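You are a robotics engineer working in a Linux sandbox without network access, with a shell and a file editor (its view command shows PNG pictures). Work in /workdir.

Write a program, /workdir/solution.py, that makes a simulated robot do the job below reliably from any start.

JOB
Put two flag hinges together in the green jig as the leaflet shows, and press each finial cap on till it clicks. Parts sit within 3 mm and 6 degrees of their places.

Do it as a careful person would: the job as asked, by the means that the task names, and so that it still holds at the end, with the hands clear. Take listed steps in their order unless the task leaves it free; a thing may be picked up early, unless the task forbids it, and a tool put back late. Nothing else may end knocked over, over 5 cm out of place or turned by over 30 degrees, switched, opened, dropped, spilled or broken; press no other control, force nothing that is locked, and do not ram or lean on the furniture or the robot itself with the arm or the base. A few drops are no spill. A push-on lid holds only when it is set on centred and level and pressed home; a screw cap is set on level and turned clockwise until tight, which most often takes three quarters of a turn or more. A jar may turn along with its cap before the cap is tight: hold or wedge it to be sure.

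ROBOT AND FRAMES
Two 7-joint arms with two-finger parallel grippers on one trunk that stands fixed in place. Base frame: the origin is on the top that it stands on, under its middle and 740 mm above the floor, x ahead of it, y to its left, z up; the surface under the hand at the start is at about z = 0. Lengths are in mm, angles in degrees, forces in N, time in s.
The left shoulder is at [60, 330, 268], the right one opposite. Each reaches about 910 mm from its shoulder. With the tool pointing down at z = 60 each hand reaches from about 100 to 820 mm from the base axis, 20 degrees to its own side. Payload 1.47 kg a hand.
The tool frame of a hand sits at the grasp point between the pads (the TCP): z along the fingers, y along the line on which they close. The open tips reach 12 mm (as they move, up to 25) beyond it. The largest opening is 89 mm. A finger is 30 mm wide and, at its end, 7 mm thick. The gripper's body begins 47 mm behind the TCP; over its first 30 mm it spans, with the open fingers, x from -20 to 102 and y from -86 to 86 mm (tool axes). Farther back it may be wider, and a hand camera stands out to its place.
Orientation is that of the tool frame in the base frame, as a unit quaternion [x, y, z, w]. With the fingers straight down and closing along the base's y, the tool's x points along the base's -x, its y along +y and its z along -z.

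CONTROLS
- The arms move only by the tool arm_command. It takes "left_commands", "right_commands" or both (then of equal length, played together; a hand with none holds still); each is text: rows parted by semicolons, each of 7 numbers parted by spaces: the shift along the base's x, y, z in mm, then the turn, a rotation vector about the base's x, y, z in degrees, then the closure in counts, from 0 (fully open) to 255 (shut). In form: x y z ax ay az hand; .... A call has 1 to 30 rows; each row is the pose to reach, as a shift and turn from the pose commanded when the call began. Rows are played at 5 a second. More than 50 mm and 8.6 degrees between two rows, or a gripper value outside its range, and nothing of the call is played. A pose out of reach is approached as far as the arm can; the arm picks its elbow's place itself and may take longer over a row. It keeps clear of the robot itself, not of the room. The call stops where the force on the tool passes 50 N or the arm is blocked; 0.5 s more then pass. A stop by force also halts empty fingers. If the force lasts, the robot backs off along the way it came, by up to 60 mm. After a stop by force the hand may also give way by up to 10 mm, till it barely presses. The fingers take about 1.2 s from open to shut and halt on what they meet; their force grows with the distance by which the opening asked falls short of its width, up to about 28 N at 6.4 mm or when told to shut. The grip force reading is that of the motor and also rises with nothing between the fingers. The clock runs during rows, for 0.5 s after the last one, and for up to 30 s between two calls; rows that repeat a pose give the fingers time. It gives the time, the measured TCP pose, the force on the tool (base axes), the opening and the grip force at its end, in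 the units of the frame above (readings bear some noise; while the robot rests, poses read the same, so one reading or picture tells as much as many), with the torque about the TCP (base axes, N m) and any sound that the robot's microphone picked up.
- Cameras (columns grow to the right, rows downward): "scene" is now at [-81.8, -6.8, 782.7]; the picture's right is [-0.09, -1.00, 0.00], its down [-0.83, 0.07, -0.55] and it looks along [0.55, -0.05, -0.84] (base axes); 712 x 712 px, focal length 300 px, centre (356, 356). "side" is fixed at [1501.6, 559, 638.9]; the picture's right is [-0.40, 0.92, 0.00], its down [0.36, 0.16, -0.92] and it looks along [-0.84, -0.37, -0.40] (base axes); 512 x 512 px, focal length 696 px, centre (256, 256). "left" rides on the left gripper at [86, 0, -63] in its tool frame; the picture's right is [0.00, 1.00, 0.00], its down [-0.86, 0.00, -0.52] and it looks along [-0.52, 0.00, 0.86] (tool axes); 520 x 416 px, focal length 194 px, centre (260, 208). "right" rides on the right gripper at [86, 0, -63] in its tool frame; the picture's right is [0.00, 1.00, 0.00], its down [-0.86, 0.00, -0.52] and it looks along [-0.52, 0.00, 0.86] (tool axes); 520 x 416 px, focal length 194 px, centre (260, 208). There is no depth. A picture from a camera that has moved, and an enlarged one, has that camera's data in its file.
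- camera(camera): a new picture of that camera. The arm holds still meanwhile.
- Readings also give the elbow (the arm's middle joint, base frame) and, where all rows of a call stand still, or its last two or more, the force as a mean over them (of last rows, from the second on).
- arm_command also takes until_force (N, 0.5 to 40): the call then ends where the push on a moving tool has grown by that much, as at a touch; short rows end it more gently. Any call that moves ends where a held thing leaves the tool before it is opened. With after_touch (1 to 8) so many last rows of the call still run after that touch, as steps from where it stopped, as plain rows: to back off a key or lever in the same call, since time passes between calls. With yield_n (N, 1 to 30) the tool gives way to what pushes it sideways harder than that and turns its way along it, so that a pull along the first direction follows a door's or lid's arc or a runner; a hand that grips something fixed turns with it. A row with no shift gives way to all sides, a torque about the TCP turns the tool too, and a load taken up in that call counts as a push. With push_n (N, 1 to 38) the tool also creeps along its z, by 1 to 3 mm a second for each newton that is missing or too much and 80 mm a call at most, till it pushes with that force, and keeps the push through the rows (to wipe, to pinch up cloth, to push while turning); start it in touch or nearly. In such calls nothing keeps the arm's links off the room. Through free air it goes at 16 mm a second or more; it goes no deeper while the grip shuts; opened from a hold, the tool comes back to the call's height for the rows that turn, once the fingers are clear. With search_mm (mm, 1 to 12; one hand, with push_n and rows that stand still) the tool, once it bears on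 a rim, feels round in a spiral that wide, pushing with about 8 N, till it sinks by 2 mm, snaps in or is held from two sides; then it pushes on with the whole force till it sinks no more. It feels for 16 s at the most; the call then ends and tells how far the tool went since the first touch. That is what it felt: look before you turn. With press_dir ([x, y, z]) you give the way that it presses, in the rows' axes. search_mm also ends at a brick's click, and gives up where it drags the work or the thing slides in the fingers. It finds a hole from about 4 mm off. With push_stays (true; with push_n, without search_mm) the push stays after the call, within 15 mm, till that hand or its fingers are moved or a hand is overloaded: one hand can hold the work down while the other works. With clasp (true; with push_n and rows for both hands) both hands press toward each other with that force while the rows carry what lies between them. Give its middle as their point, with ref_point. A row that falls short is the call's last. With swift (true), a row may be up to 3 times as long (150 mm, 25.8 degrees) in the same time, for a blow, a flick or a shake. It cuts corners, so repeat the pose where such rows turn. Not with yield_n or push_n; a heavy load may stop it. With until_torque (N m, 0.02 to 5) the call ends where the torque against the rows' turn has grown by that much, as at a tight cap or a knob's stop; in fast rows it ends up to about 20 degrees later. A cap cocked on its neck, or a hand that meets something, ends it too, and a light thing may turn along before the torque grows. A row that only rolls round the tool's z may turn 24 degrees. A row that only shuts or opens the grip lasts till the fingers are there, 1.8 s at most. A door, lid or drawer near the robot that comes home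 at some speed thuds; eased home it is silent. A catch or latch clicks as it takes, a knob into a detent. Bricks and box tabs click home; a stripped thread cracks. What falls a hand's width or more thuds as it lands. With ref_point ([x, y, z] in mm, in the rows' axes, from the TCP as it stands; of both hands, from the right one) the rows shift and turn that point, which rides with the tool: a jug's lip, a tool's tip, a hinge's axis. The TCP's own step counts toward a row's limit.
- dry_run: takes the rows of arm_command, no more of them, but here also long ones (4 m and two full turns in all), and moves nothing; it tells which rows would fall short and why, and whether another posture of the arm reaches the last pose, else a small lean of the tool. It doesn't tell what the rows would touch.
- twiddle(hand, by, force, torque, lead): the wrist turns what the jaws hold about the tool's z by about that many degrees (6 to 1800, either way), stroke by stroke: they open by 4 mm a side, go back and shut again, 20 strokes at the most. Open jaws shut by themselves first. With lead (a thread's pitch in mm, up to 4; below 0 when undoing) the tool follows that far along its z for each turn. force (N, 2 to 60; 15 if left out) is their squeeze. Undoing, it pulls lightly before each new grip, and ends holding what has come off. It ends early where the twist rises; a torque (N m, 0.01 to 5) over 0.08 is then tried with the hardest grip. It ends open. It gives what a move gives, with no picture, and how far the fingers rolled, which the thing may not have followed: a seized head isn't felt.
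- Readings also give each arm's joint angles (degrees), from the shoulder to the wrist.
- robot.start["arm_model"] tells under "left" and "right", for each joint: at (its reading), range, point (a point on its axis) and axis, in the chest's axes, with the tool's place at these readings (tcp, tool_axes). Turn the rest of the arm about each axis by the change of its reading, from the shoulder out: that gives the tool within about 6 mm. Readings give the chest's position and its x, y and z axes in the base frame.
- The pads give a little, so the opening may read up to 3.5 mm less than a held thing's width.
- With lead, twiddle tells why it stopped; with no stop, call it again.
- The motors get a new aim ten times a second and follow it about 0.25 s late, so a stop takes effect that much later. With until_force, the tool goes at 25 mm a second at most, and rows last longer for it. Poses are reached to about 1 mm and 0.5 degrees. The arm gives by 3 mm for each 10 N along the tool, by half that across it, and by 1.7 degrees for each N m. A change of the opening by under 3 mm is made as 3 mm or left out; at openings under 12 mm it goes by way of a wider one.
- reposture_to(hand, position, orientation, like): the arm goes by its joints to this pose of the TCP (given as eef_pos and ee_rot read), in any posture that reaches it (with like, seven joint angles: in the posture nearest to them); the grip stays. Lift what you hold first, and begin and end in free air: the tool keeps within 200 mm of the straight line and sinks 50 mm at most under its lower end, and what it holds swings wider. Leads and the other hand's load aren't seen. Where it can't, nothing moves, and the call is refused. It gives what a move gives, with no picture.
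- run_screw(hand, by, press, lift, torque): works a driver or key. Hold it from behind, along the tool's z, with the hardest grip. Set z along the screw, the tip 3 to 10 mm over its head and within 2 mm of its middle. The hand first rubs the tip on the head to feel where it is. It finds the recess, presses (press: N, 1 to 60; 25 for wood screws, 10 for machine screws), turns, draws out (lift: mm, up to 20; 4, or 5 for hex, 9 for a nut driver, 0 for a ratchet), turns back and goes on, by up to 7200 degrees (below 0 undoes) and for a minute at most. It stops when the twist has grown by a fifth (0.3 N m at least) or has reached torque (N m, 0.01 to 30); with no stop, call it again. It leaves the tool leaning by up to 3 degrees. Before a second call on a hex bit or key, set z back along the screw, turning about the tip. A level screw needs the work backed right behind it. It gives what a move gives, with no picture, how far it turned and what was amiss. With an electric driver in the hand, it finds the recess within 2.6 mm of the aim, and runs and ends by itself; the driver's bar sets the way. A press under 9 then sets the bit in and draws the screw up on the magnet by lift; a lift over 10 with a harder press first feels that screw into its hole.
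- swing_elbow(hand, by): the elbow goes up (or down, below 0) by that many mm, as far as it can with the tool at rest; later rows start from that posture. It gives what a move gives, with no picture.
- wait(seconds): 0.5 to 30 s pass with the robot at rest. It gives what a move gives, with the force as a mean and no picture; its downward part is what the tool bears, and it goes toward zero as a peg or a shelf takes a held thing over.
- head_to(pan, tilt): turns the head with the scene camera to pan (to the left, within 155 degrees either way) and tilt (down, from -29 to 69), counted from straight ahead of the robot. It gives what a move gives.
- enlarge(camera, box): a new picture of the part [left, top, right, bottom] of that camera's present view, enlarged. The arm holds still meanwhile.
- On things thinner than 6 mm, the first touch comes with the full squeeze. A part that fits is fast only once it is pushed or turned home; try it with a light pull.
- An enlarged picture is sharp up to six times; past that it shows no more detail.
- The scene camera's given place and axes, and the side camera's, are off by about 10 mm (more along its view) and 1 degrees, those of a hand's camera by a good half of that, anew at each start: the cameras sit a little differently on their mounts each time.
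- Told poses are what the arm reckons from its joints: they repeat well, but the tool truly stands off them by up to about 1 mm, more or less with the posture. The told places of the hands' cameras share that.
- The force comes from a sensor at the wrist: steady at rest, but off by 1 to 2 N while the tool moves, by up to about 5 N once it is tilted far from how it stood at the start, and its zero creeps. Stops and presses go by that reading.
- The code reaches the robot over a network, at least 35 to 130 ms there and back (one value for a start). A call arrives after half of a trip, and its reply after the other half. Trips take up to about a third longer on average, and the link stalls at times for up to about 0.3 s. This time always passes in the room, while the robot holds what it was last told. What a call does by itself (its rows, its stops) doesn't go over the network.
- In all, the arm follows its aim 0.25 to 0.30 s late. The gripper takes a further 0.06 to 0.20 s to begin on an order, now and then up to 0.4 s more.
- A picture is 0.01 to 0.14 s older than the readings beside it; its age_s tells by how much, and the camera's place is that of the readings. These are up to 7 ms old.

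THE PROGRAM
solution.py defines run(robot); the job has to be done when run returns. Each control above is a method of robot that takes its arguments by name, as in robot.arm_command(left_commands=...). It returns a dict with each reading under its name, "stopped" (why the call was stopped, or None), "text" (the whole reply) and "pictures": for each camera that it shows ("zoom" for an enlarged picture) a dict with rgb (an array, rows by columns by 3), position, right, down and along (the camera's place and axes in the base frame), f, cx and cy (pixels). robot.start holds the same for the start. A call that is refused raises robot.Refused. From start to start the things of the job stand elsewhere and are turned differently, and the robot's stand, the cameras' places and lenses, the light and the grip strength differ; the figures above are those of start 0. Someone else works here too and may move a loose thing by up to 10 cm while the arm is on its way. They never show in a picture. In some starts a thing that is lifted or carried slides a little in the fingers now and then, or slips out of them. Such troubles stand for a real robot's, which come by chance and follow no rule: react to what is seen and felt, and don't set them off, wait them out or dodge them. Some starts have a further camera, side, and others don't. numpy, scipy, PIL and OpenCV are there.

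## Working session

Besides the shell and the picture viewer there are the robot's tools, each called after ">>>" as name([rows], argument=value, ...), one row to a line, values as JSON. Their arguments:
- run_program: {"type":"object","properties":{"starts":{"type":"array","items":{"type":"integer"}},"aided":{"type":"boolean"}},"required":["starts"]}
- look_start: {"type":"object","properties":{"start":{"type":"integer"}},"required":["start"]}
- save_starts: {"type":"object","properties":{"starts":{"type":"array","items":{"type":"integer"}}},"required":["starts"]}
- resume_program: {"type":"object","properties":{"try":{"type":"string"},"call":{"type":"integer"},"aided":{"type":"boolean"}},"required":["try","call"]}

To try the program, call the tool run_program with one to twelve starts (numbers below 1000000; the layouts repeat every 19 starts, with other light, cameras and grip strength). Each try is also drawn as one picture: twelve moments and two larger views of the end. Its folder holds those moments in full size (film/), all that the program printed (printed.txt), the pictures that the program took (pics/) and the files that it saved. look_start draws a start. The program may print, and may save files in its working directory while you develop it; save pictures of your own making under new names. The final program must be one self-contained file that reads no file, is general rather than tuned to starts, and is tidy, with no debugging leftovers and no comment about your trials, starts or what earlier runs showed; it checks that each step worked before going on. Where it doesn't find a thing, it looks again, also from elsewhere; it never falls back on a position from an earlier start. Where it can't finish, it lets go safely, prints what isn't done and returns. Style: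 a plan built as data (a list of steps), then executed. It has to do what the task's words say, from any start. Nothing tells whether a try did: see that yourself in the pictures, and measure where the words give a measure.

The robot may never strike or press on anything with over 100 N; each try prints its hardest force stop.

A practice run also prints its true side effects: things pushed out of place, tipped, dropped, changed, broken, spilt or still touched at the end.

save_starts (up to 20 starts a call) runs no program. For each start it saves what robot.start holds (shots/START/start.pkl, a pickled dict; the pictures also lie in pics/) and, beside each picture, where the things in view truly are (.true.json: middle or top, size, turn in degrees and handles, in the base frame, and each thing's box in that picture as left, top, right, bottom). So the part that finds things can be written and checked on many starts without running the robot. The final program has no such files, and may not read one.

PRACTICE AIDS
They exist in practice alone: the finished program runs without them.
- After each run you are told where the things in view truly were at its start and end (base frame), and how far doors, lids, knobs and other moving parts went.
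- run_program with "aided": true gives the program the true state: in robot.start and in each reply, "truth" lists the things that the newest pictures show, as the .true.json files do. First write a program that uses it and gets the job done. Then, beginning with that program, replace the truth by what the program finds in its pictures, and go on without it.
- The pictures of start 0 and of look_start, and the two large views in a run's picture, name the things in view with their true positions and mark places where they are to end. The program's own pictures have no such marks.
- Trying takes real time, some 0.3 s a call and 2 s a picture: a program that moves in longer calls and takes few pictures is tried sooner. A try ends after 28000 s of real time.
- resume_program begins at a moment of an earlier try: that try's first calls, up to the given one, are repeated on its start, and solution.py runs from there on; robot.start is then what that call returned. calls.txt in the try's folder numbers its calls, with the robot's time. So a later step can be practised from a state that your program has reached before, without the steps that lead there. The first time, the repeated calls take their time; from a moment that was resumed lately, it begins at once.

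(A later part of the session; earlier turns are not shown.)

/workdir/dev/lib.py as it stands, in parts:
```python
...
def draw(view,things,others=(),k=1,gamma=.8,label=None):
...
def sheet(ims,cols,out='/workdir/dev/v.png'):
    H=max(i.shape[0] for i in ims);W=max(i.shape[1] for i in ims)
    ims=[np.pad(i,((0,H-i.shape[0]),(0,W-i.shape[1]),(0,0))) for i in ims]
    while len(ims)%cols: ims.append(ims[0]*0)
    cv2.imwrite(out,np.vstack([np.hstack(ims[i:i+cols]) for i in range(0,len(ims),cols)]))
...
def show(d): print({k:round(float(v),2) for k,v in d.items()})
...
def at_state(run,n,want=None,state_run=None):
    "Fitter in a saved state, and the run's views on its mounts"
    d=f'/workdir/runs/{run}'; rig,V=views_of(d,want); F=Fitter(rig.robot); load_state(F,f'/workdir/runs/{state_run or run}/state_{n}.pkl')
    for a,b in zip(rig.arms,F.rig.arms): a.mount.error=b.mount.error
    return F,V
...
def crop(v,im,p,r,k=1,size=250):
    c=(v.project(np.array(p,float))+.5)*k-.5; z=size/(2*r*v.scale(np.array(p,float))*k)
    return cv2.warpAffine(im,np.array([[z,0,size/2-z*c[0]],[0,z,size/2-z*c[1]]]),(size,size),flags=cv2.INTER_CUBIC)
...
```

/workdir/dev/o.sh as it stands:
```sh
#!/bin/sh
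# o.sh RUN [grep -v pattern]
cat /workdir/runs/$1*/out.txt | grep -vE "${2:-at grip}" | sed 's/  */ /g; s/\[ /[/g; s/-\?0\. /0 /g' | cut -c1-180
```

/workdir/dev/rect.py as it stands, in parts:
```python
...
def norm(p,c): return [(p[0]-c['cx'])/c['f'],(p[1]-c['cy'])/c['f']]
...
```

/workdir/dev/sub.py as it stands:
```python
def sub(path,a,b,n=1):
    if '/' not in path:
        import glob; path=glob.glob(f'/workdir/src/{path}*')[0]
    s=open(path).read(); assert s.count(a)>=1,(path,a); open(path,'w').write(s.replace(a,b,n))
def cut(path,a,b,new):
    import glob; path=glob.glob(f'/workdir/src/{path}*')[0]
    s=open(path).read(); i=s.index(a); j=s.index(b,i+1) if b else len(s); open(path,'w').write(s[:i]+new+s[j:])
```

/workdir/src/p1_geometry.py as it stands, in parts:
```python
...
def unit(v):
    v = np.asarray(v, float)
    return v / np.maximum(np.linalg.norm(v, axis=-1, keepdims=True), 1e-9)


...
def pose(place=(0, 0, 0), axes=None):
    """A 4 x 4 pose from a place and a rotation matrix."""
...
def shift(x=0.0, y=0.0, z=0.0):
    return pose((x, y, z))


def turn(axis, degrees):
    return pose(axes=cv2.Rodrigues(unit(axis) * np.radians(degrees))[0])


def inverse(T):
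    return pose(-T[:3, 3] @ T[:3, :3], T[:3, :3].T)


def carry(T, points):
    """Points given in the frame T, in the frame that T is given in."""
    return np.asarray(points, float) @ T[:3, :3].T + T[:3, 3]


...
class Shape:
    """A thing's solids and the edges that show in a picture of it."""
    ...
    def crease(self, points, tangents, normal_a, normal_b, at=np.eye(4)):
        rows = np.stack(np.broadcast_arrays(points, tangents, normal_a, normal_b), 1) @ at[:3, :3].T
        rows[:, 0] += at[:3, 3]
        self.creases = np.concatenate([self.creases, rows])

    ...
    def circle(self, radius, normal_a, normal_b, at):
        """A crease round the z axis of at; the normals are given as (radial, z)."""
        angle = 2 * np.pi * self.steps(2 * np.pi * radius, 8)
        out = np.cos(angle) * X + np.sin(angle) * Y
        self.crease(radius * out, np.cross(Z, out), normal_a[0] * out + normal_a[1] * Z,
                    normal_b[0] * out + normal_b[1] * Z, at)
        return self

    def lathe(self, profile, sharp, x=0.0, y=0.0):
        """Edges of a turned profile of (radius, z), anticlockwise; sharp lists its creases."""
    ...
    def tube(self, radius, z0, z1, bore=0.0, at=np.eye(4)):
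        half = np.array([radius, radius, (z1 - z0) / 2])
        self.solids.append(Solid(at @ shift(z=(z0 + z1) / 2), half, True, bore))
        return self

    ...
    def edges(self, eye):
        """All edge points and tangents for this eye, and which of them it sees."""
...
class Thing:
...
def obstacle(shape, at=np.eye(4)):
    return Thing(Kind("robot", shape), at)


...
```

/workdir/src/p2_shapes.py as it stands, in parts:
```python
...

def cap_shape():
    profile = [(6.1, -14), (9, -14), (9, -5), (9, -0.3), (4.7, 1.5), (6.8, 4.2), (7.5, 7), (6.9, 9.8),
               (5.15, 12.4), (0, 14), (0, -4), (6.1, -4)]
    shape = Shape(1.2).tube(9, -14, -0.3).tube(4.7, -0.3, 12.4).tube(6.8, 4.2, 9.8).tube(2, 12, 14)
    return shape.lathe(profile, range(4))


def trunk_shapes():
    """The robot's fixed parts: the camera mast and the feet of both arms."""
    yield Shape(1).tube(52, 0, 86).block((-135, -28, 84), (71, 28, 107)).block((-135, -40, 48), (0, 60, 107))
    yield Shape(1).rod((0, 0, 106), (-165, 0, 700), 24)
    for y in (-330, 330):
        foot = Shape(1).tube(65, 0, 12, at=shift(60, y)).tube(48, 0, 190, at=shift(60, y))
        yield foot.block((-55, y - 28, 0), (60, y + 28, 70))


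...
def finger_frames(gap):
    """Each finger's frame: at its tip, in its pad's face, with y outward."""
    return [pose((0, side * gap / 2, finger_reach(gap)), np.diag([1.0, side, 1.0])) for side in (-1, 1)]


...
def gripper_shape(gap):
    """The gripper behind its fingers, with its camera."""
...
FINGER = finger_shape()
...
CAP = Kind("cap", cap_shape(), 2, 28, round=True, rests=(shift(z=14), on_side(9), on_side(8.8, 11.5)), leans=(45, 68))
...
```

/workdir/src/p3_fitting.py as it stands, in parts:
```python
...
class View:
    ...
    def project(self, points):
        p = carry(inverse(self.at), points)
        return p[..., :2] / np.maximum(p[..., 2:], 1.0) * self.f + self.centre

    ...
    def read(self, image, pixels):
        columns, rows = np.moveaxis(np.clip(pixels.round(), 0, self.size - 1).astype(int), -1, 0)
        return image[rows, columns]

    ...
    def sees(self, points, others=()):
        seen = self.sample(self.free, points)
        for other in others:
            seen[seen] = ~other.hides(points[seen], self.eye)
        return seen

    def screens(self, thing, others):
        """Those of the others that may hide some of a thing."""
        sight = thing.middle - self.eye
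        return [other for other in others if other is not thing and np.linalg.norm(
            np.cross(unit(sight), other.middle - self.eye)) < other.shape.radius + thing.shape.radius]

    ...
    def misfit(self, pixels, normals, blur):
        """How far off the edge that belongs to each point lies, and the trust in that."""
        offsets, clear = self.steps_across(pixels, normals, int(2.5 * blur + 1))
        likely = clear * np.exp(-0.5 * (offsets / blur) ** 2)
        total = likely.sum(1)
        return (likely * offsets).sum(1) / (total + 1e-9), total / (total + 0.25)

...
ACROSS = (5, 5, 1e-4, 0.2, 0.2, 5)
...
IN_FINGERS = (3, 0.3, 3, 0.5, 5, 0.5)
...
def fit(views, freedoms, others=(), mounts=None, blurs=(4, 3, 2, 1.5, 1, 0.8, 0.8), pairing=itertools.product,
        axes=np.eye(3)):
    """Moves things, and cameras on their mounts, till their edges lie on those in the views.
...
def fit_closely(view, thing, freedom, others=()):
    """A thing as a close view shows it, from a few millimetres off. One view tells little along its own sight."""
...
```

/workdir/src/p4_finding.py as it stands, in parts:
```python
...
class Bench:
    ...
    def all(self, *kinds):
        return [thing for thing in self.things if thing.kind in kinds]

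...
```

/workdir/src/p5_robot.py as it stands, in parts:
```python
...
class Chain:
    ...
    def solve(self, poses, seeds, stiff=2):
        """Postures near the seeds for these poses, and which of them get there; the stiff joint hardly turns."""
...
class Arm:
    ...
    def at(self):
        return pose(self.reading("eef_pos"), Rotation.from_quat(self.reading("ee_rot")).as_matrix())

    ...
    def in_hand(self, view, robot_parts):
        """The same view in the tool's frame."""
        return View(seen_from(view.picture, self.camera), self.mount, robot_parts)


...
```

```bash
cd /workdir; sh dev/o.sh 023_start2 'at grip|sight|bear|off|REFUSED|TROUBLE|over' | awk '/ 515 exam/{p=1} p' | head -40 | cut -c1-150; sed -n '/^44[0-8] /p' runs/023_start2/cmds.txt | cut -c1-130; grep -E '^[0-9]+ .*repo' runs/023_start2/cmds.txt | awk '$1>443 && $1<540' | sed -E 's/^([0-9]+) [^ ]* repo (.).*-> \[([-0-9]*)\.., ([-0-9]*)\.., ([-0-9]*).*/\1\2(\3,\4,\5)/' | tr '\n' ' '
```

```text
 515 examined cap [159.7 -64.3 30 ] tilt 0 s3.3 False
Trying to put the cap of hinge 1 in its place: the left arm stopped on its way: stopped (left hand): the held thing left the tool; the commanded pose 
== 515 put the cap of hinge 1 in its place 1025.5
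 515 transfer right cap [176.9 211.7 8.8] tilt 90 s7.9 w 18 29 hold [-9.5 0 16.9] tilts 23 22 cost 33.1 to [94. 150 9.] cpu 354
 527 skim True 1.2733901256954319 [0.4 0.7 0.8]
 540 load [0.5 0.1 0.6] [0 0 -0.] 0.46 | loose [-2.4 -0.4 3.6] [0 0.8 0 ] 0.52 gap 17.6
 540 SLID [-1.4 -0.3 2.7] [0.3 -0.6 -0.7] 0.61
 542 load [0 0.2 0 ] [-1. 0.2 0.9] 0.56 | loose [-3.3 -0.2 2.4] [-0.2 -1.2 0.4] 0.53 gap 17.6
 542 SLID [0.2 0 -0.2] [0 -0.5 -0.1] 0.60
 544 lowered -1.4 of 0 [0.2 0.6 0.3]
 546 transfer right cap [94. 149.6 9. ] tilt 90 s0.0 w 18 29 hold [11.6 0 19.8] tilts -38 52 cost 18.8 to [274. 368. 126.] cpu 359
 560 load [0 0 0.] [-0.9 -0.1 1. ] 0.58 | loose [-1.1 0.1 1.1] [-0.2 3.5 -0.3] 0.46 gap 17.9
 560 SLID [-5.7 -0.3 5.1] [0.1 1. 0.1] 0.68
 562 load [0.1 -0.1 0.1] [-1. -0.4 1. ] 0.67 | loose [-0.1 -0.1 0.4] [0 -1.2 0 ] 0.65 gap 17.9
 563 aim [0.2 0.8 0.2] 0.87
 565 lowered -4.6 of 7 [0.4 0.9 -0.9]
 568 check [0 0.2 0.1] [0 -0.1 0.1] 0.77
== 568 put the cap of hinge 2 in its place 1133.6
 676 examined cap [156.2 -68.5 30 ] tilt 0 s3.4 False
 844 examined leaf [747.8 269.8 5.8] tilt 90 s3.4 False
 849 examined leaf [-113.1 733.9 5.8] tilt 90 s3.6 False
 857 examined cap [652.5 -247. 8.8] tilt 90 s10.5 True
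 857 transfer left cap [-104. 798.8 8.8] tilt 90 s3.3 w 18 29 hold [-12.9 0 18.4] tilts 45 -45 cost 15.8 to [274. 232. 126.] cpu 606
 869 examined cap [-104. 798.8 8.8] tilt 90 s3.3 False
 876 examined thrust ring [731.9 355.8 11. ] tilt 90 s5.5 False
Trying to put the cap of hinge 2 in its place: the cap is not seen where it was.
== 876 put the cap of hinge 2 in its place 1735.7
 876 transfer right cap [652.5 -247. 8.8] tilt 90 s10.5 w 18 29 hold [7. 0 19.1] tilts 0 0 cost 22.7 to [455. -120 9.] cpu 617
 889 load [-0.1 -0.5 -0.1] [-1.6 -0.3 1.7] 0.58 | loose [-3.4 -0.4 2.7] [0 -4. 0.9] 0.67 gap 17.6
 889 SLID [-3.4 -0.4 2.7] [0 -4. 0.9] 0.67
 891 load [0 0 -0.] [-0.6 -0.1 0.6] 0.65 | loose [-0.4 -0.2 0.5] [0 -2.6 0.1] 0.54 gap 17.6
 893 lowered -2.6 of 0 [0.7 0.1 -0.1]
 895 transfer right cap [454.7 -119.6 9. ] tilt 90 s0.0 w 18 29 hold [11.6 0 19.8] tilts -38 52 cost 16.7 to [274. 232. 126.] cpu 619
 908 load [-0.4 -0.2 -0.4] [-2.1 -0.3 2.3] 0.55 | loose [0.4 -0.1 -1. ] [-0.2 3.4 -0.3] 0.49 gap 17.9
 908 SLID [-0.4 -0.2 -0.4] [-2.1 -0.3 2.3] 0.55
 909 aim [-0.2 0.5 0.2] 0.86
 911 lowered -1.1 of 7 [0.7 -0.7 0.1]
 914 check [0.4 0.6 0.2] [0 -0.3 0.4] 0.72
== 914 press the cap of hinge 1 on till it clicks 1803.2
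 921 touch [0.3 0.3 -0.5] tilt 0
440 876.9 arm_ l 4  3.40 -0.96 -3.54 0.00 0.00 0.00 172 {'until_force': 5.0} -> [450.2, -115.8, 30.9] F [0.0, 0.8, 1.4] gap 28.8 0
441 878.3 arm_ l 1 0.00 0.00 0.00 0.00 0.00 0.00 255  -> [449.9, -116.3, 31.1] F [-0.1, 0.6, 1.8] gap 17.6 27.9   
442 880.5 arm_ l 8  -54.46 15.29 76.57 0.00 0.00 0.00 255  -> [395.3, -101.1, 107.6] F [-0.1, 1.0, 1.7] gap 17.6 28.0   
443 882.3 repo l 1   -> [408.2, -110.4, 273.6] F [-0.4, 0.3, 6.0] gap 0.0 22.8 dq 11 STOP heard: thud, thud stopped (left hand): t
444 884.5 repo l 1   -> [402.3, -110.1, 406.6] F [-0.2, 0.7, 1.1] gap 0.0 22.7 dq 3  
445 enlarge {'camera': 'left', 'box': [154, 41, 360, 205]}
446 enlarge {'camera': 'left', 'box': [93, 141, 266, 279]}
447 887.3 repo l 1   -> [565.1, 58.6, 366.1] F [-0.2, 0.6, 1.3] gap 0.0 22.7 dq 1  
448 enlarge {'camera': 'left', 'box': [152, 40, 359, 206]}
444l(402,-110,406) 447l(565,58,366) 449l(274,-32,406) 451l(377,101,339) 454l(356,173,386) 457l(368,-14,381) 459l(86,-1,397) 461l(243,-54,370) 463l(146,95,406) 466l(331,153,311) 468l(237,-64,246) 470l(321,-4,181) 472l(479,-32,406) 476l(581,101,338) 478l(273,-32,405) 480l(356,172,386) 483l(236,33,244) 485l(300,54,206) 487l(479,-32,406) 491l(581,101,338) 493l(274,-33,406) 495l(357,172,387) 499l(367,-14,381) 501l(85,-1,398) 503l(86,-1,459) 504l(244,-54,459) 505l(242,-54,370) 507l(147,95,406) 510l(331,154,311) 512l(237,-63,246) 514l(321,-4,181) 517l(402,469,328) 518l(11,596,445) 519r(79,-753,305) 520r(269,-348,417) 521r(205,233,120) 531r(388,357,344) 532r(292,424,587) 533r(307,352,552) 534r(173,238,845) 535r(336,129,855) 536r(440,42,954) 537r(615,135,494) 538r(221,164,158) 539r(110,150,82) 
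```

```bash
cd /workdir; cat > dev/e_x.py <<'E'
exec(open('/workdir/dev/lib.py').read())
F,V=at_state('023_start2',914,{400,540,560,889,908,568,914})
ims=[]
for n in (400,540,560,889,908,568):
    v=V[n]; im=draw(v,[],gamma=.5,label=str(n)); ims.append(im[28:388,80:440])
sheet(ims,3)
E
python3 dev/e_x.py; grep -n "def lathe" -A32 src/p1_geometry.py; grep -n "def edges" -A40 src/p1_geometry.py
```

```text
163:    def lathe(self, profile, sharp, x=0.0, y=0.0):
164-        """Edges of a turned profile of (radius, z), anticlockwise; sharp lists its creases."""
165-        profile = np.array(profile, float)
166-        runs = np.roll(profile, -1, 0) - profile
167-        normals = unit(runs[:, ::-1] * [1, -1])
168-        for i in sharp:
169-            self.circle(profile[i, 0], normals[i - 1], normals[i], shift(x, y, profile[i, 1]))
170-        for corner, run, normal in zip(profile, runs, normals):
171-            if normal[0] > 0.3:
172-                rows = [[x, y, *p, *normal] for p in corner + run * self.steps(np.linalg.norm(run))]
173-                self.flanks = np.concatenate([self.flanks, rows])
174-        return self
175-
176-    def prism(self, x0, x1, section, at=np.eye(4), foot=True):
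177-        """Edges of an anticlockwise (y, z) section drawn out along x; its first side is its foot."""
178-        corners = np.array([[0, y, z] for y, z in section], float)
179-        normals = unit(np.cross(np.roll(corners, -1, 0) - corners, X))
180-        for i, corner in enumerate(corners):
181-            after = corners[(i + 1) % len(corners)]
182-            if foot or i > 1:
183-                self.line(corner + x0 * X, corner + x1 * X, normals[i - 1], normals[i], at)
184-            if foot or i > 0:
185-                self.line(corner + x0 * X, after + x0 * X, normals[i], -X, at)
186-                self.line(corner + x1 * X, after + x1 * X, normals[i], X, at)
187-        return self
188-
189-    def block(self, low, high, at=np.eye(4)):
190-        low, high = np.array(low, float), np.array(high, float)
191-        self.solids.append(Solid(at @ pose((low + high) / 2), np.abs(high - low) / 2))
192-        return self
193-
194-    def box(self, low, high, at=np.eye(4)):
195-        """A block with its edges."""
228:    def edges(self, eye):
229-        """All edge points and tangents for this eye, and which of them it sees."""
230-        points, tangents, normal_a, normal_b = self.creases.transpose(1, 0, 2)
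231-        sight = unit(eye - points)
232-        facing = np.maximum((sight * normal_a).sum(1), (sight * normal_b).sum(1)) > 0.03
233-        found = [(points, tangents, facing)]
234-        x, y, radius, z, normal_r, normal_z = self.flanks.T
235-        reach = np.hypot(eye[0] - x, eye[1] - y) + 1e-9
236-        cosine = (radius - normal_z * (eye[2] - z) / normal_r) / reach
237-        for side in (-1, 1):
238-            angle = np.arctan2(eye[1] - y, eye[0] - x) + side * np.arccos(np.clip(cosine, -1, 1))
239-            c, s = np.cos(angle), np.sin(angle)
240-            found.append((np.column_stack([x + radius * c, y + radius * s, z]),
241-                          np.column_stack([-normal_z * c, -normal_z * s, normal_r]), np.abs(cosine) < 0.9))
242-        points, tangents, facing = (np.concatenate(column) for column in zip(*found))
243-        return points, tangents, facing & ~self.hides(points, eye, -0.08)
244-
245-
246-@dataclass(eq=False)
247-class Kind:
248-    """What is known of a sort of thing. A part's frame lies at the middle of its axis, z along it."""
249-    name: str
250-    shape: Shape
251-    count: int = 1
252-    height: float = 0.0
253-    reversible: bool = False                    # it is the same either way up
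254-    round: bool = False                         # it is the same at any turn about its axis
255-    rests: tuple = ()                           # its poses at rest on a top, the upright one first
256-    leans: tuple = ()                           # degrees by which it may lean when something props it
257-    tint: tuple = ()                            # weights of log red, green, blue by which it stands out
258-
259-
260-@dataclass(eq=False)
261-class Thing:
262-    kind: Kind
263-    at: np.ndarray
264-    score: float = 0.0
265-
266-    @property
267-    def shape(self):
268-        return self.kind.shape
```

View /workdir/dev/v.png

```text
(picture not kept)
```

```bash
cd /workdir; cat > dev/e_cap.py <<'E'
exec(open('/workdir/dev/lib.py').read())
F,V=at_state('023_start2',914,{400,540,560,889,908,568,914,425})
def inhand(n,at):
    v=V[n]; arm=v.arm; w=18
    hand=[obstacle(gripper_shape(w)),*(obstacle(FINGER,a) for a in finger_frames(w))]
    return arm.in_hand(v,hand),Thing(CAP,at)
D=[inhand(400,pose([-12.9,0,18.4])@turn(Y,-135)),inhand(425,pose([-12,0,19])@turn(Y,-135)),inhand(540,pose([-9,0,17.5])@turn(Y,-112.5)),inhand(560,pose([11.6,0,19.8])@turn(Y,127.5)),inhand(889,pose([7,0,19.1])@turn(Y,90)),inhand(908,pose([11.6,0,19.8])@turn(Y,127.5))]
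if __name__=='__main__':
  ims=[]
  for v,t in D:
    s=fit_closely(v,t,ACROSS); l=fit_closely(v,t,IN_FINGERS); print(s.middle-t.middle,round(s.score,2),l.middle-t.middle,round(l.score,2))
    ims.append(crop(v,draw(v,[s],k=2,gamma=.5),s.middle,19,2,400))
  sheet([ims[i] for i in (0,2,4)],3)
E
python3 dev/e_cap.py
```

```text
[-0.7   0.18 -0.82] 0.55 [-2.2  -0.02  0.79] 0.62
[ 0.01 -0.26  0.01] 0.6 [-1.15 -0.28  1.07] 0.64
[0.05 0.12 0.07] 0.47 [-2.23 -0.28  2.46] 0.58
[0.03 0.11 0.04] 0.57 [-0.89  0.17  0.77] 0.48
[-0.13 -0.49 -0.17] 0.58 [-3.21 -0.4   2.58] 0.66
[-0.41 -0.19 -0.38] 0.5 [ 0.14 -0.07 -0.82] 0.49
```

View /workdir/dev/v.png

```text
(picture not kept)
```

```bash
cd /workdir; sed -n '/^class Shape/,/    def lathe/p' src/p1_geometry.py; grep -n "creases" src/*.py | grep -v p1_; grep -n "^CAP\|^LEAF \|^RING\|^WASHER\|^PIN " -A2 src/p2_shapes.py
```

```text
class Shape:
    """A thing's solids and the edges that show in a picture of it."""

    def __init__(self, spacing):
        self.spacing = spacing
        self.solids = []
        self.creases = np.zeros((0, 4, 3))      # point, tangent, the normals of both faces
        self.flanks = np.zeros((0, 6))          # axis x, axis y, radius, z, normal r, normal z

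    def steps(self, length, least=1):
        count = max(least, int(length / self.spacing + 0.37))
        return (np.arange(count)[:, None] + 0.5) / count

    def crease(self, points, tangents, normal_a, normal_b, at=np.eye(4)):
        rows = np.stack(np.broadcast_arrays(points, tangents, normal_a, normal_b), 1) @ at[:3, :3].T
        rows[:, 0] += at[:3, 3]
        self.creases = np.concatenate([self.creases, rows])

    def line(self, a, b, normal_a, normal_b, at=np.eye(4)):
        a, b = np.array(a, float), np.array(b, float)
        self.crease(a + (b - a) * self.steps(np.linalg.norm(b - a)), unit(b - a), normal_a, normal_b, at)
        return self

    def circle(self, radius, normal_a, normal_b, at):
        """A crease round the z axis of at; the normals are given as (radial, z)."""
        angle = 2 * np.pi * self.steps(2 * np.pi * radius, 8)
        out = np.cos(angle) * X + np.sin(angle) * Y
        self.crease(radius * out, np.cross(Z, out), normal_a[0] * out + normal_a[1] * Z,
                    normal_b[0] * out + normal_b[1] * Z, at)
        return self

    def lathe(self, profile, sharp, x=0.0, y=0.0):
139:PIN = Kind("pin", pin_shape(), 2, 111, round=True, rests=(shift(z=55.5), on_side(7.1, 2.3)))
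140:LEAF = Kind("leaf", leaf_shape(), 4, 40, reversible=True, rests=(shift(z=20), on_side(9) @ turn(Z, 82.3)),
141-            leans=(-17, 17))
142:RING = Kind("thrust ring", ring_shape(), 2, 8, reversible=True, round=True, rests=(shift(z=4), on_side(11)),
143-            leans=(30, 60))
144:WASHER = Kind("washer", washer_shape(), 2, 4, reversible=True, round=True, rests=(shift(z=2), on_side(11)),
145-              leans=(30, 60))
146:CAP = Kind("cap", cap_shape(), 2, 28, round=True, rests=(shift(z=14), on_side(9), on_side(8.8, 11.5)), leans=(45, 68))
147-PARTS = (PIN, LEAF, RING, WASHER, CAP)
148-PIN_TIP = SOCKET_FLOOR + PIN.height
```

```bash
cd /workdir; python3 - <<'E'
exec(open('/workdir/dev/sub.py').read())
sub('p1','''        self.flanks = np.zeros''','''        self.rounded = np.zeros(0, bool)        # the creases that show only where they are part of the outline
        self.flanks = np.zeros''')
sub('p1','''    def crease(self, points, tangents, normal_a, normal_b, at=np.eye(4)):''','''    def crease(self, points, tangents, normal_a, normal_b, at=np.eye(4), rounded=False):''')
sub('p1','''        self.creases = np.concatenate([self.creases, rows])
''','''        self.creases = np.concatenate([self.creases, rows])
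        self.rounded = np.append(self.rounded, [rounded] * len(rows))
''')
sub('p1','def circle(self, radius, normal_a, normal_b, at):','def circle(self, radius, normal_a, normal_b, at, rounded=False):')
sub('p1','normal_b[0] * out + normal_b[1] * Z, at)','normal_b[0] * out + normal_b[1] * Z, at, rounded)')
sub('p1','''    def lathe(self, profile, sharp, x=0.0, y=0.0):
        """Edges of a turned profile of (radius, z), anticlockwise; sharp lists its creases."""''','''    def lathe(self, profile, sharp, x=0.0, y=0.0, rounded=()):
        """Edges of a turned profile of (radius, z), anticlockwise; sharp and rounded list its creases."""''')
sub('p1','''        for i in sharp:
            self.circle(profile[i, 0], normals[i - 1], normals[i], shift(x, y, profile[i, 1]))''','''        for i in (*sharp, *rounded):
            self.circle(profile[i, 0], normals[i - 1], normals[i], shift(x, y, profile[i, 1]), i in rounded)''')
sub('p1','if normal[0] > 0.3:','if normal[0] > 0.2:')
sub('p1','''        facing = np.maximum((sight * normal_a).sum(1), (sight * normal_b).sum(1)) > 0.03
        found = [(points, tangents, facing)]''','''        away, toward = np.sort([(sight * normal_a).sum(1), (sight * normal_b).sum(1)], 0)
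        found = [(points, tangents, (toward > 0.03) & ((away < 0.03) | ~self.rounded))]''')
E
cat > dev/e_x.py <<'E'
__name__='x'; exec(open('/workdir/dev/e_cap.py').read())
def build(rm,rb,zb,zg,zs,rn,zn,r1,z1,r2,z2,zt,r=9):
    pr=[(rm,-14),(r,-14),(r,zg),(r,zs),(rn,zn),(r1,z1),(r2,z2),(0,zt),(0,-4),(rb,-4),(rb,zb)]
    sh=Shape(1.2).tube(r,-14,-4,rm).tube(r,zb,-4,rb).tube(r,-4,zs).tube(rn,zs,z2).tube(6.2,z1-1.5,z1+1.5)
    return sh.lathe(pr,(0,1,2,3,10),rounded=(5,6))
d=dict(rm=6.4,rb=5.3,zb=-13,zg=-5,zs=-.3,rn=4.8,zn=1.7,r1=7.4,z1=6.7,r2=5,z2=12.4,zt=13.6)
E=[]
for i in (0,1,2,4):
    v,t=D[i]; k=replace(CAP,shape=build(**d)); E.append((v,fit_closely(v,Thing(k,t.at),ACROSS)))
for n in (568,914):
    v=V[n]; t=min(F.bench.all(CAP),key=lambda c:np.linalg.norm(v.project(c.middle)-v.size/2)); E.append((v,fit_closely(v,Thing(k,t.at),ACROSS)))
free=list(d)
for it in range(30):
    blur=3 if it<8 else 1.5
    sh=build(**d); k=replace(CAP,shape=sh); sh2=[build(**{**d,x:d[x]+1e-5}) for x in free]; A=[];B=[];W=[]
    for v,t in E:
        t.kind=k; fit([v],{t:(3,3,3,3,3,3)},(),blurs=(blur,blur))
        eye=carry(inverse(t.at),v.eye); P,T,seen=sh.edges(eye); P=carry(t.at,P);T=T@t.at[:3,:3].T; seen&=v.sees(P,v.screens(t,()))
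        px=v.project(P[seen]); nn=unit(v.project(P[seen]+.1*T[seen])-px)[:,::-1]*[1,-1]; m,tr=v.misfit(px,nn,blur)
        A.append(np.stack([((v.project(carry(t.at,s.edges(eye)[0][seen]))-px)*nn).sum(1)/1e-5 for s in sh2],1));B.append(m);W.append(tr)
    A,B,W=map(np.concatenate,(A,B,W)); x=np.linalg.solve((A.T*W)@A+np.eye(len(free))*10.,(A.T*W)@B)
    for f,y in zip(free,x): d[f]+=y
show(d); print(np.sqrt((W*B*B).sum()/W.sum()))
for (v,t),i in zip(E,(0,1,2,4)): print(t.at[:3,3]-D[i][1].at[:3,3])
for v,t in E[4:]: print(t.at[:3,3])
sheet([crop(v,draw(v,[t],k=2,gamma=.5),t.middle,19,2,300) for v,t in (E[0],E[2],E[3],E[4])],4)
E
python3 dev/e_x.py
```

```text
{'rm': 6.17, 'rb': 5.17, 'zb': -13.27, 'zg': -4.83, 'zs': -0.01, 'rn': 5.08, 'zn': 1.81, 'r1': 7.55, 'z1': 7.2, 'r2': 5.15, 'z2': 12.54, 'zt': 13.5}
0.7134332755957122
[-0.72  0.05 -0.3 ]
[-0.29 -0.22  0.49]
[-1.56 -0.2   1.82]
[-1.81 -0.39  1.2 ]
[273.68 371.12 122.69]
[273.94 235.71 121.8 ]
```

```bash
cd /workdir; sed -i 's/zt=13.6)/zt=13.6,r=8.9)/; s/fit(\[v\],{t:(3,3,3,3,3,3)},(),blurs=(blur,blur))/fit([v],{t:(3,3,1e-4,3,3,3)},(),blurs=(blur,blur),axes=frame(v.eye,v.rays(v.size\/2),v.at[:3,0])[:3,:3])/' dev/e_x.py; python3 dev/e_x.py
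```

```text
{'rm': 5.95, 'rb': 5.03, 'zb': -13.2, 'zg': -4.92, 'zs': -0.09, 'rn': 5.04, 'zn': 1.72, 'r1': 7.43, 'z1': 7.11, 'r2': 5.0, 'z2': 12.42, 'zt': 13.5, 'r': 8.69}
0.7222346869488439
[-0.54  0.08 -0.6 ]
[ 0.06 -0.1   0.06]
[ 0.17 -0.03  0.17]
[-0.35 -0.12 -0.33]
[274.29 369.36 125.96]
[274.75 233.37 126.06]
```

View /workdir/dev/v.png

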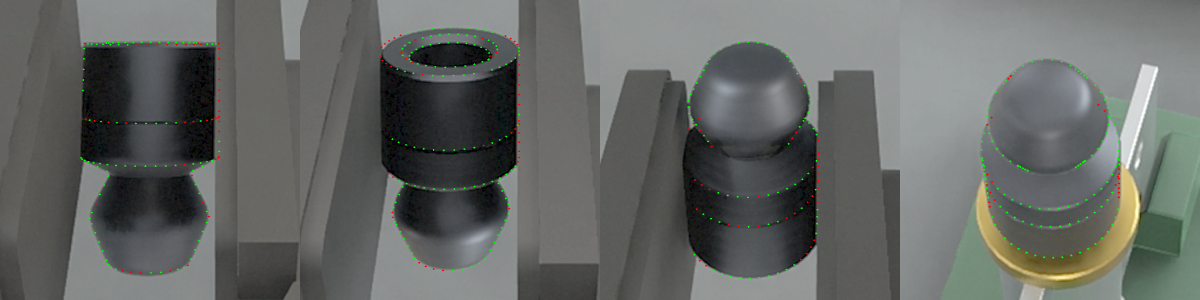

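```bash
cd /workdir; python3 - <<'E'
exec(open('/workdir/dev/sub.py').read())
cut('p2','def cap_shape():','def trunk_shapes','''def cap_shape():
    profile = [(6.05, -14), (8.85, -14), (8.85, -4.9), (8.85, 0), (5.05, 1.75), (7.45, 7.15), (5.05, 12.45),
               (0, 13.5), (0, -4), (5.1, -4), (5.1, -13.2)]
    shape = Shape(1.2).tube(8.85, -14, -4, 6.05).tube(8.85, -13.2, -4, 5.1).tube(8.85, -4, 0)
    shape.tube(5, 0, 12.45).tube(6.6, 5.3, 9).tube(2, 12, 13.1)
    return shape.lathe(profile, (0, 1, 2, 3, 10), rounded=(5, 6))


''')
E
python3 dev/e_cap.py; sh dev/o.sh 023_start3 'at grip|bear|off|REFUSED|TROUBLE|over' | awk '/make room/{p=1} p' | head -16 | cut -c1-150;  sh dev/o.sh 023_start3 'at grip|bear|off|REFUSED|over' | grep -B5 -A6 "TROUBLE the fingers did not close" | cut -c1-150; sh dev/o.sh 023_start4 | grep -B4 -A1 "SEARCHED" | cut -c1-150; sh dev/o.sh 023_start4 | grep -A5 "w 64.8" | cut -c1-150
```

```text
[-0.51  0.08 -0.6 ] 0.7 [-0.19  0.11 -0.79] 0.71
[ 0.1  -0.08  0.14] 0.7 [ 0.32 -0.14 -0.04] 0.71
[0.19 0.06 0.23] 0.59 [-0.95 -0.16  1.24] 0.64
[-0.02  0.13 -0.  ] 0.53 [-0.2   0.06  0.13] 0.56
[-0.28 -0.24 -0.29] 0.66 [-1.16 -0.25  0.52] 0.67
[-0.22 -0.02 -0.19] 0.45 [ 1.09 -0.09 -1.62] 0.55
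== 113 make room for the hinges 288.8
jig [335. 301. 41.] tilt 0 s0.6
 113 transfer left cap [218.6 180.8 16.3] tilt 43 s6.7 w 18 29 hold [0.9 0 20.4] tilts 39 -8 cost 24.4 to [293. -38. 9.] cpu 173
 116 sight [0 0.2 0 ] [-0.4 -0.4 -2.1] 0.61
 118 sight [0.1 -0.2 0 ] [-0.1 0.1 0.2] 0.77
 124 load [0.1 0 0.1] [0 -0.2 0 ] 0.48 | loose [-1.3 0 1.3] [0 -1.6 0 ] 0.51 gap 18.1
 124 SLID [-12.1 -0.3 21.3] [0 36.7 0 ] 0.86
 128 load [0 0 -0.] [-0.1 0 0.1] 0.74 | loose [0.1 0 -0.1] [0 1.3 0 ] 0.79 gap 18.1
 130 lowered -4.6 of 0 [0.3 -0.1 0 ]
 134 load [0 -0.1 0 ] [0 0 -0.1] 0.72 | loose [-0.1 -0.1 0.2] [0 0.8 0 ] 0.72 gap 18.1
 136 lowered -4.7 of 0 [0.3 -0.1 -0.2]
 140 load [0 0 0.] [0 0 0.1] 0.74 | loose [0.2 0 -0.2] [0 -0.6 0 ] 0.72 gap 18.1
 142 lowered -5.3 of 0 [0.2 -0.2 -0.5]
 148 examined cap [292.9 -38.4 14. ] tilt 0 s0.0 False
 152 examined cap [265.7 -28.6 8.8] tilt 90 s9.6 True
Trying to make room for the hinges: the cap has slid too far in the fingers.
 265 check [0.7 0.9 -0.1] [-0.2 -0.3 -2. ] 0.74
== 265 put the thrust ring of hinge 2 in its place 577.0
 265 transfer right thrust ring [90 -59.7 4. ] tilt 0 s11.5 w 22 33 hold [-12. 0 22.1] tilts 22 22 cost 10.4 to [287. 253. 62.] cpu 220
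 268 sight [0.4 -1.1 0 ] [0 0 -0.] 0.59
 270 sight [0.1 -1.7 0 ] [0 0 -0.] 0.71
 275 TROUBLE the fingers did not close on the thrust ring
 279 examined thrust ring [90.5 -62.6 4. ] tilt 0 s11.5 False
Trying to put the thrust ring of hinge 2 in its place: the fingers did not close on the thrust ring.
== 279 put the thrust ring of hinge 2 in its place 600.0
 279 transfer left thrust ring [93.6 -120.8 4. ] tilt 0 s9.5 w 22 33 hold [12. 0 22.3] tilts -15 -15 cost 10.9 to [287. 253. 62.] cpu 231
 287 sight [-0.7 0.4 0 ] [0 0 -0.] 0.68
 289 sight [-0.5 0.1 0 ] [0 0 -0.] 0.72
 145 sight [-0.3 0.3 0 ] [0 0 -0.] 0.90
 152 load [-0.6 0.1 -0.4] [-0.1 -0.4 0.1] 0.83 | loose [-3.1 0.4 2. ] [0.2 1.7 -0.1] 0.81 gap 10.0
 153 aim [0.1 1.4 -0.3] 0.83
 155 lowered 8.7 of 9 [-0.4 -0.6 0.6]
 156 SEARCHED [1.3 0.1 0.5]
 159 check [0 0.1 0 ] [-0.1 0.1 -0.1] 0.89
--
 164 sight [-0.9 0.2 0 ] [0 0 0.] 0.72
 170 load [-0.8 0.3 -0.5] [0.2 0 -0.3] 0.82 | loose [-3.1 0.4 1.7] [0.2 2. -0.1] 0.81 gap 10.0
 171 aim [0.4 1.3 -0.2] 0.87
 173 lowered 8.7 of 9 [-0.6 -0.5 0.7]
 174 SEARCHED [-0.1 1.1 -0.5]
 177 check [-0.2 0.3 0.1] [0 0 0.1] 0.90
 281 transfer right leaf [255.5 -78.2 12. ] tilt 90 s11.5 w 64.8 75.8 hold [5. 23.4 23.4] tilts -38 52 cost 34.3 to [402. -90 20.] cpu 217
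 284 sight [0 0 -0.] [0 0.7 0 ] 0.75
 286 sight [-0.1 -0.1 0.1] [0 0.1 -0.1] 0.74
REFUSED reposture_to it found no way there; nothing moved
 290 TROUBLE the right arm stopped on its way: refused: it found no way there; nothing moved
REFUSED reposture_to it found no way there; nothing moved
```

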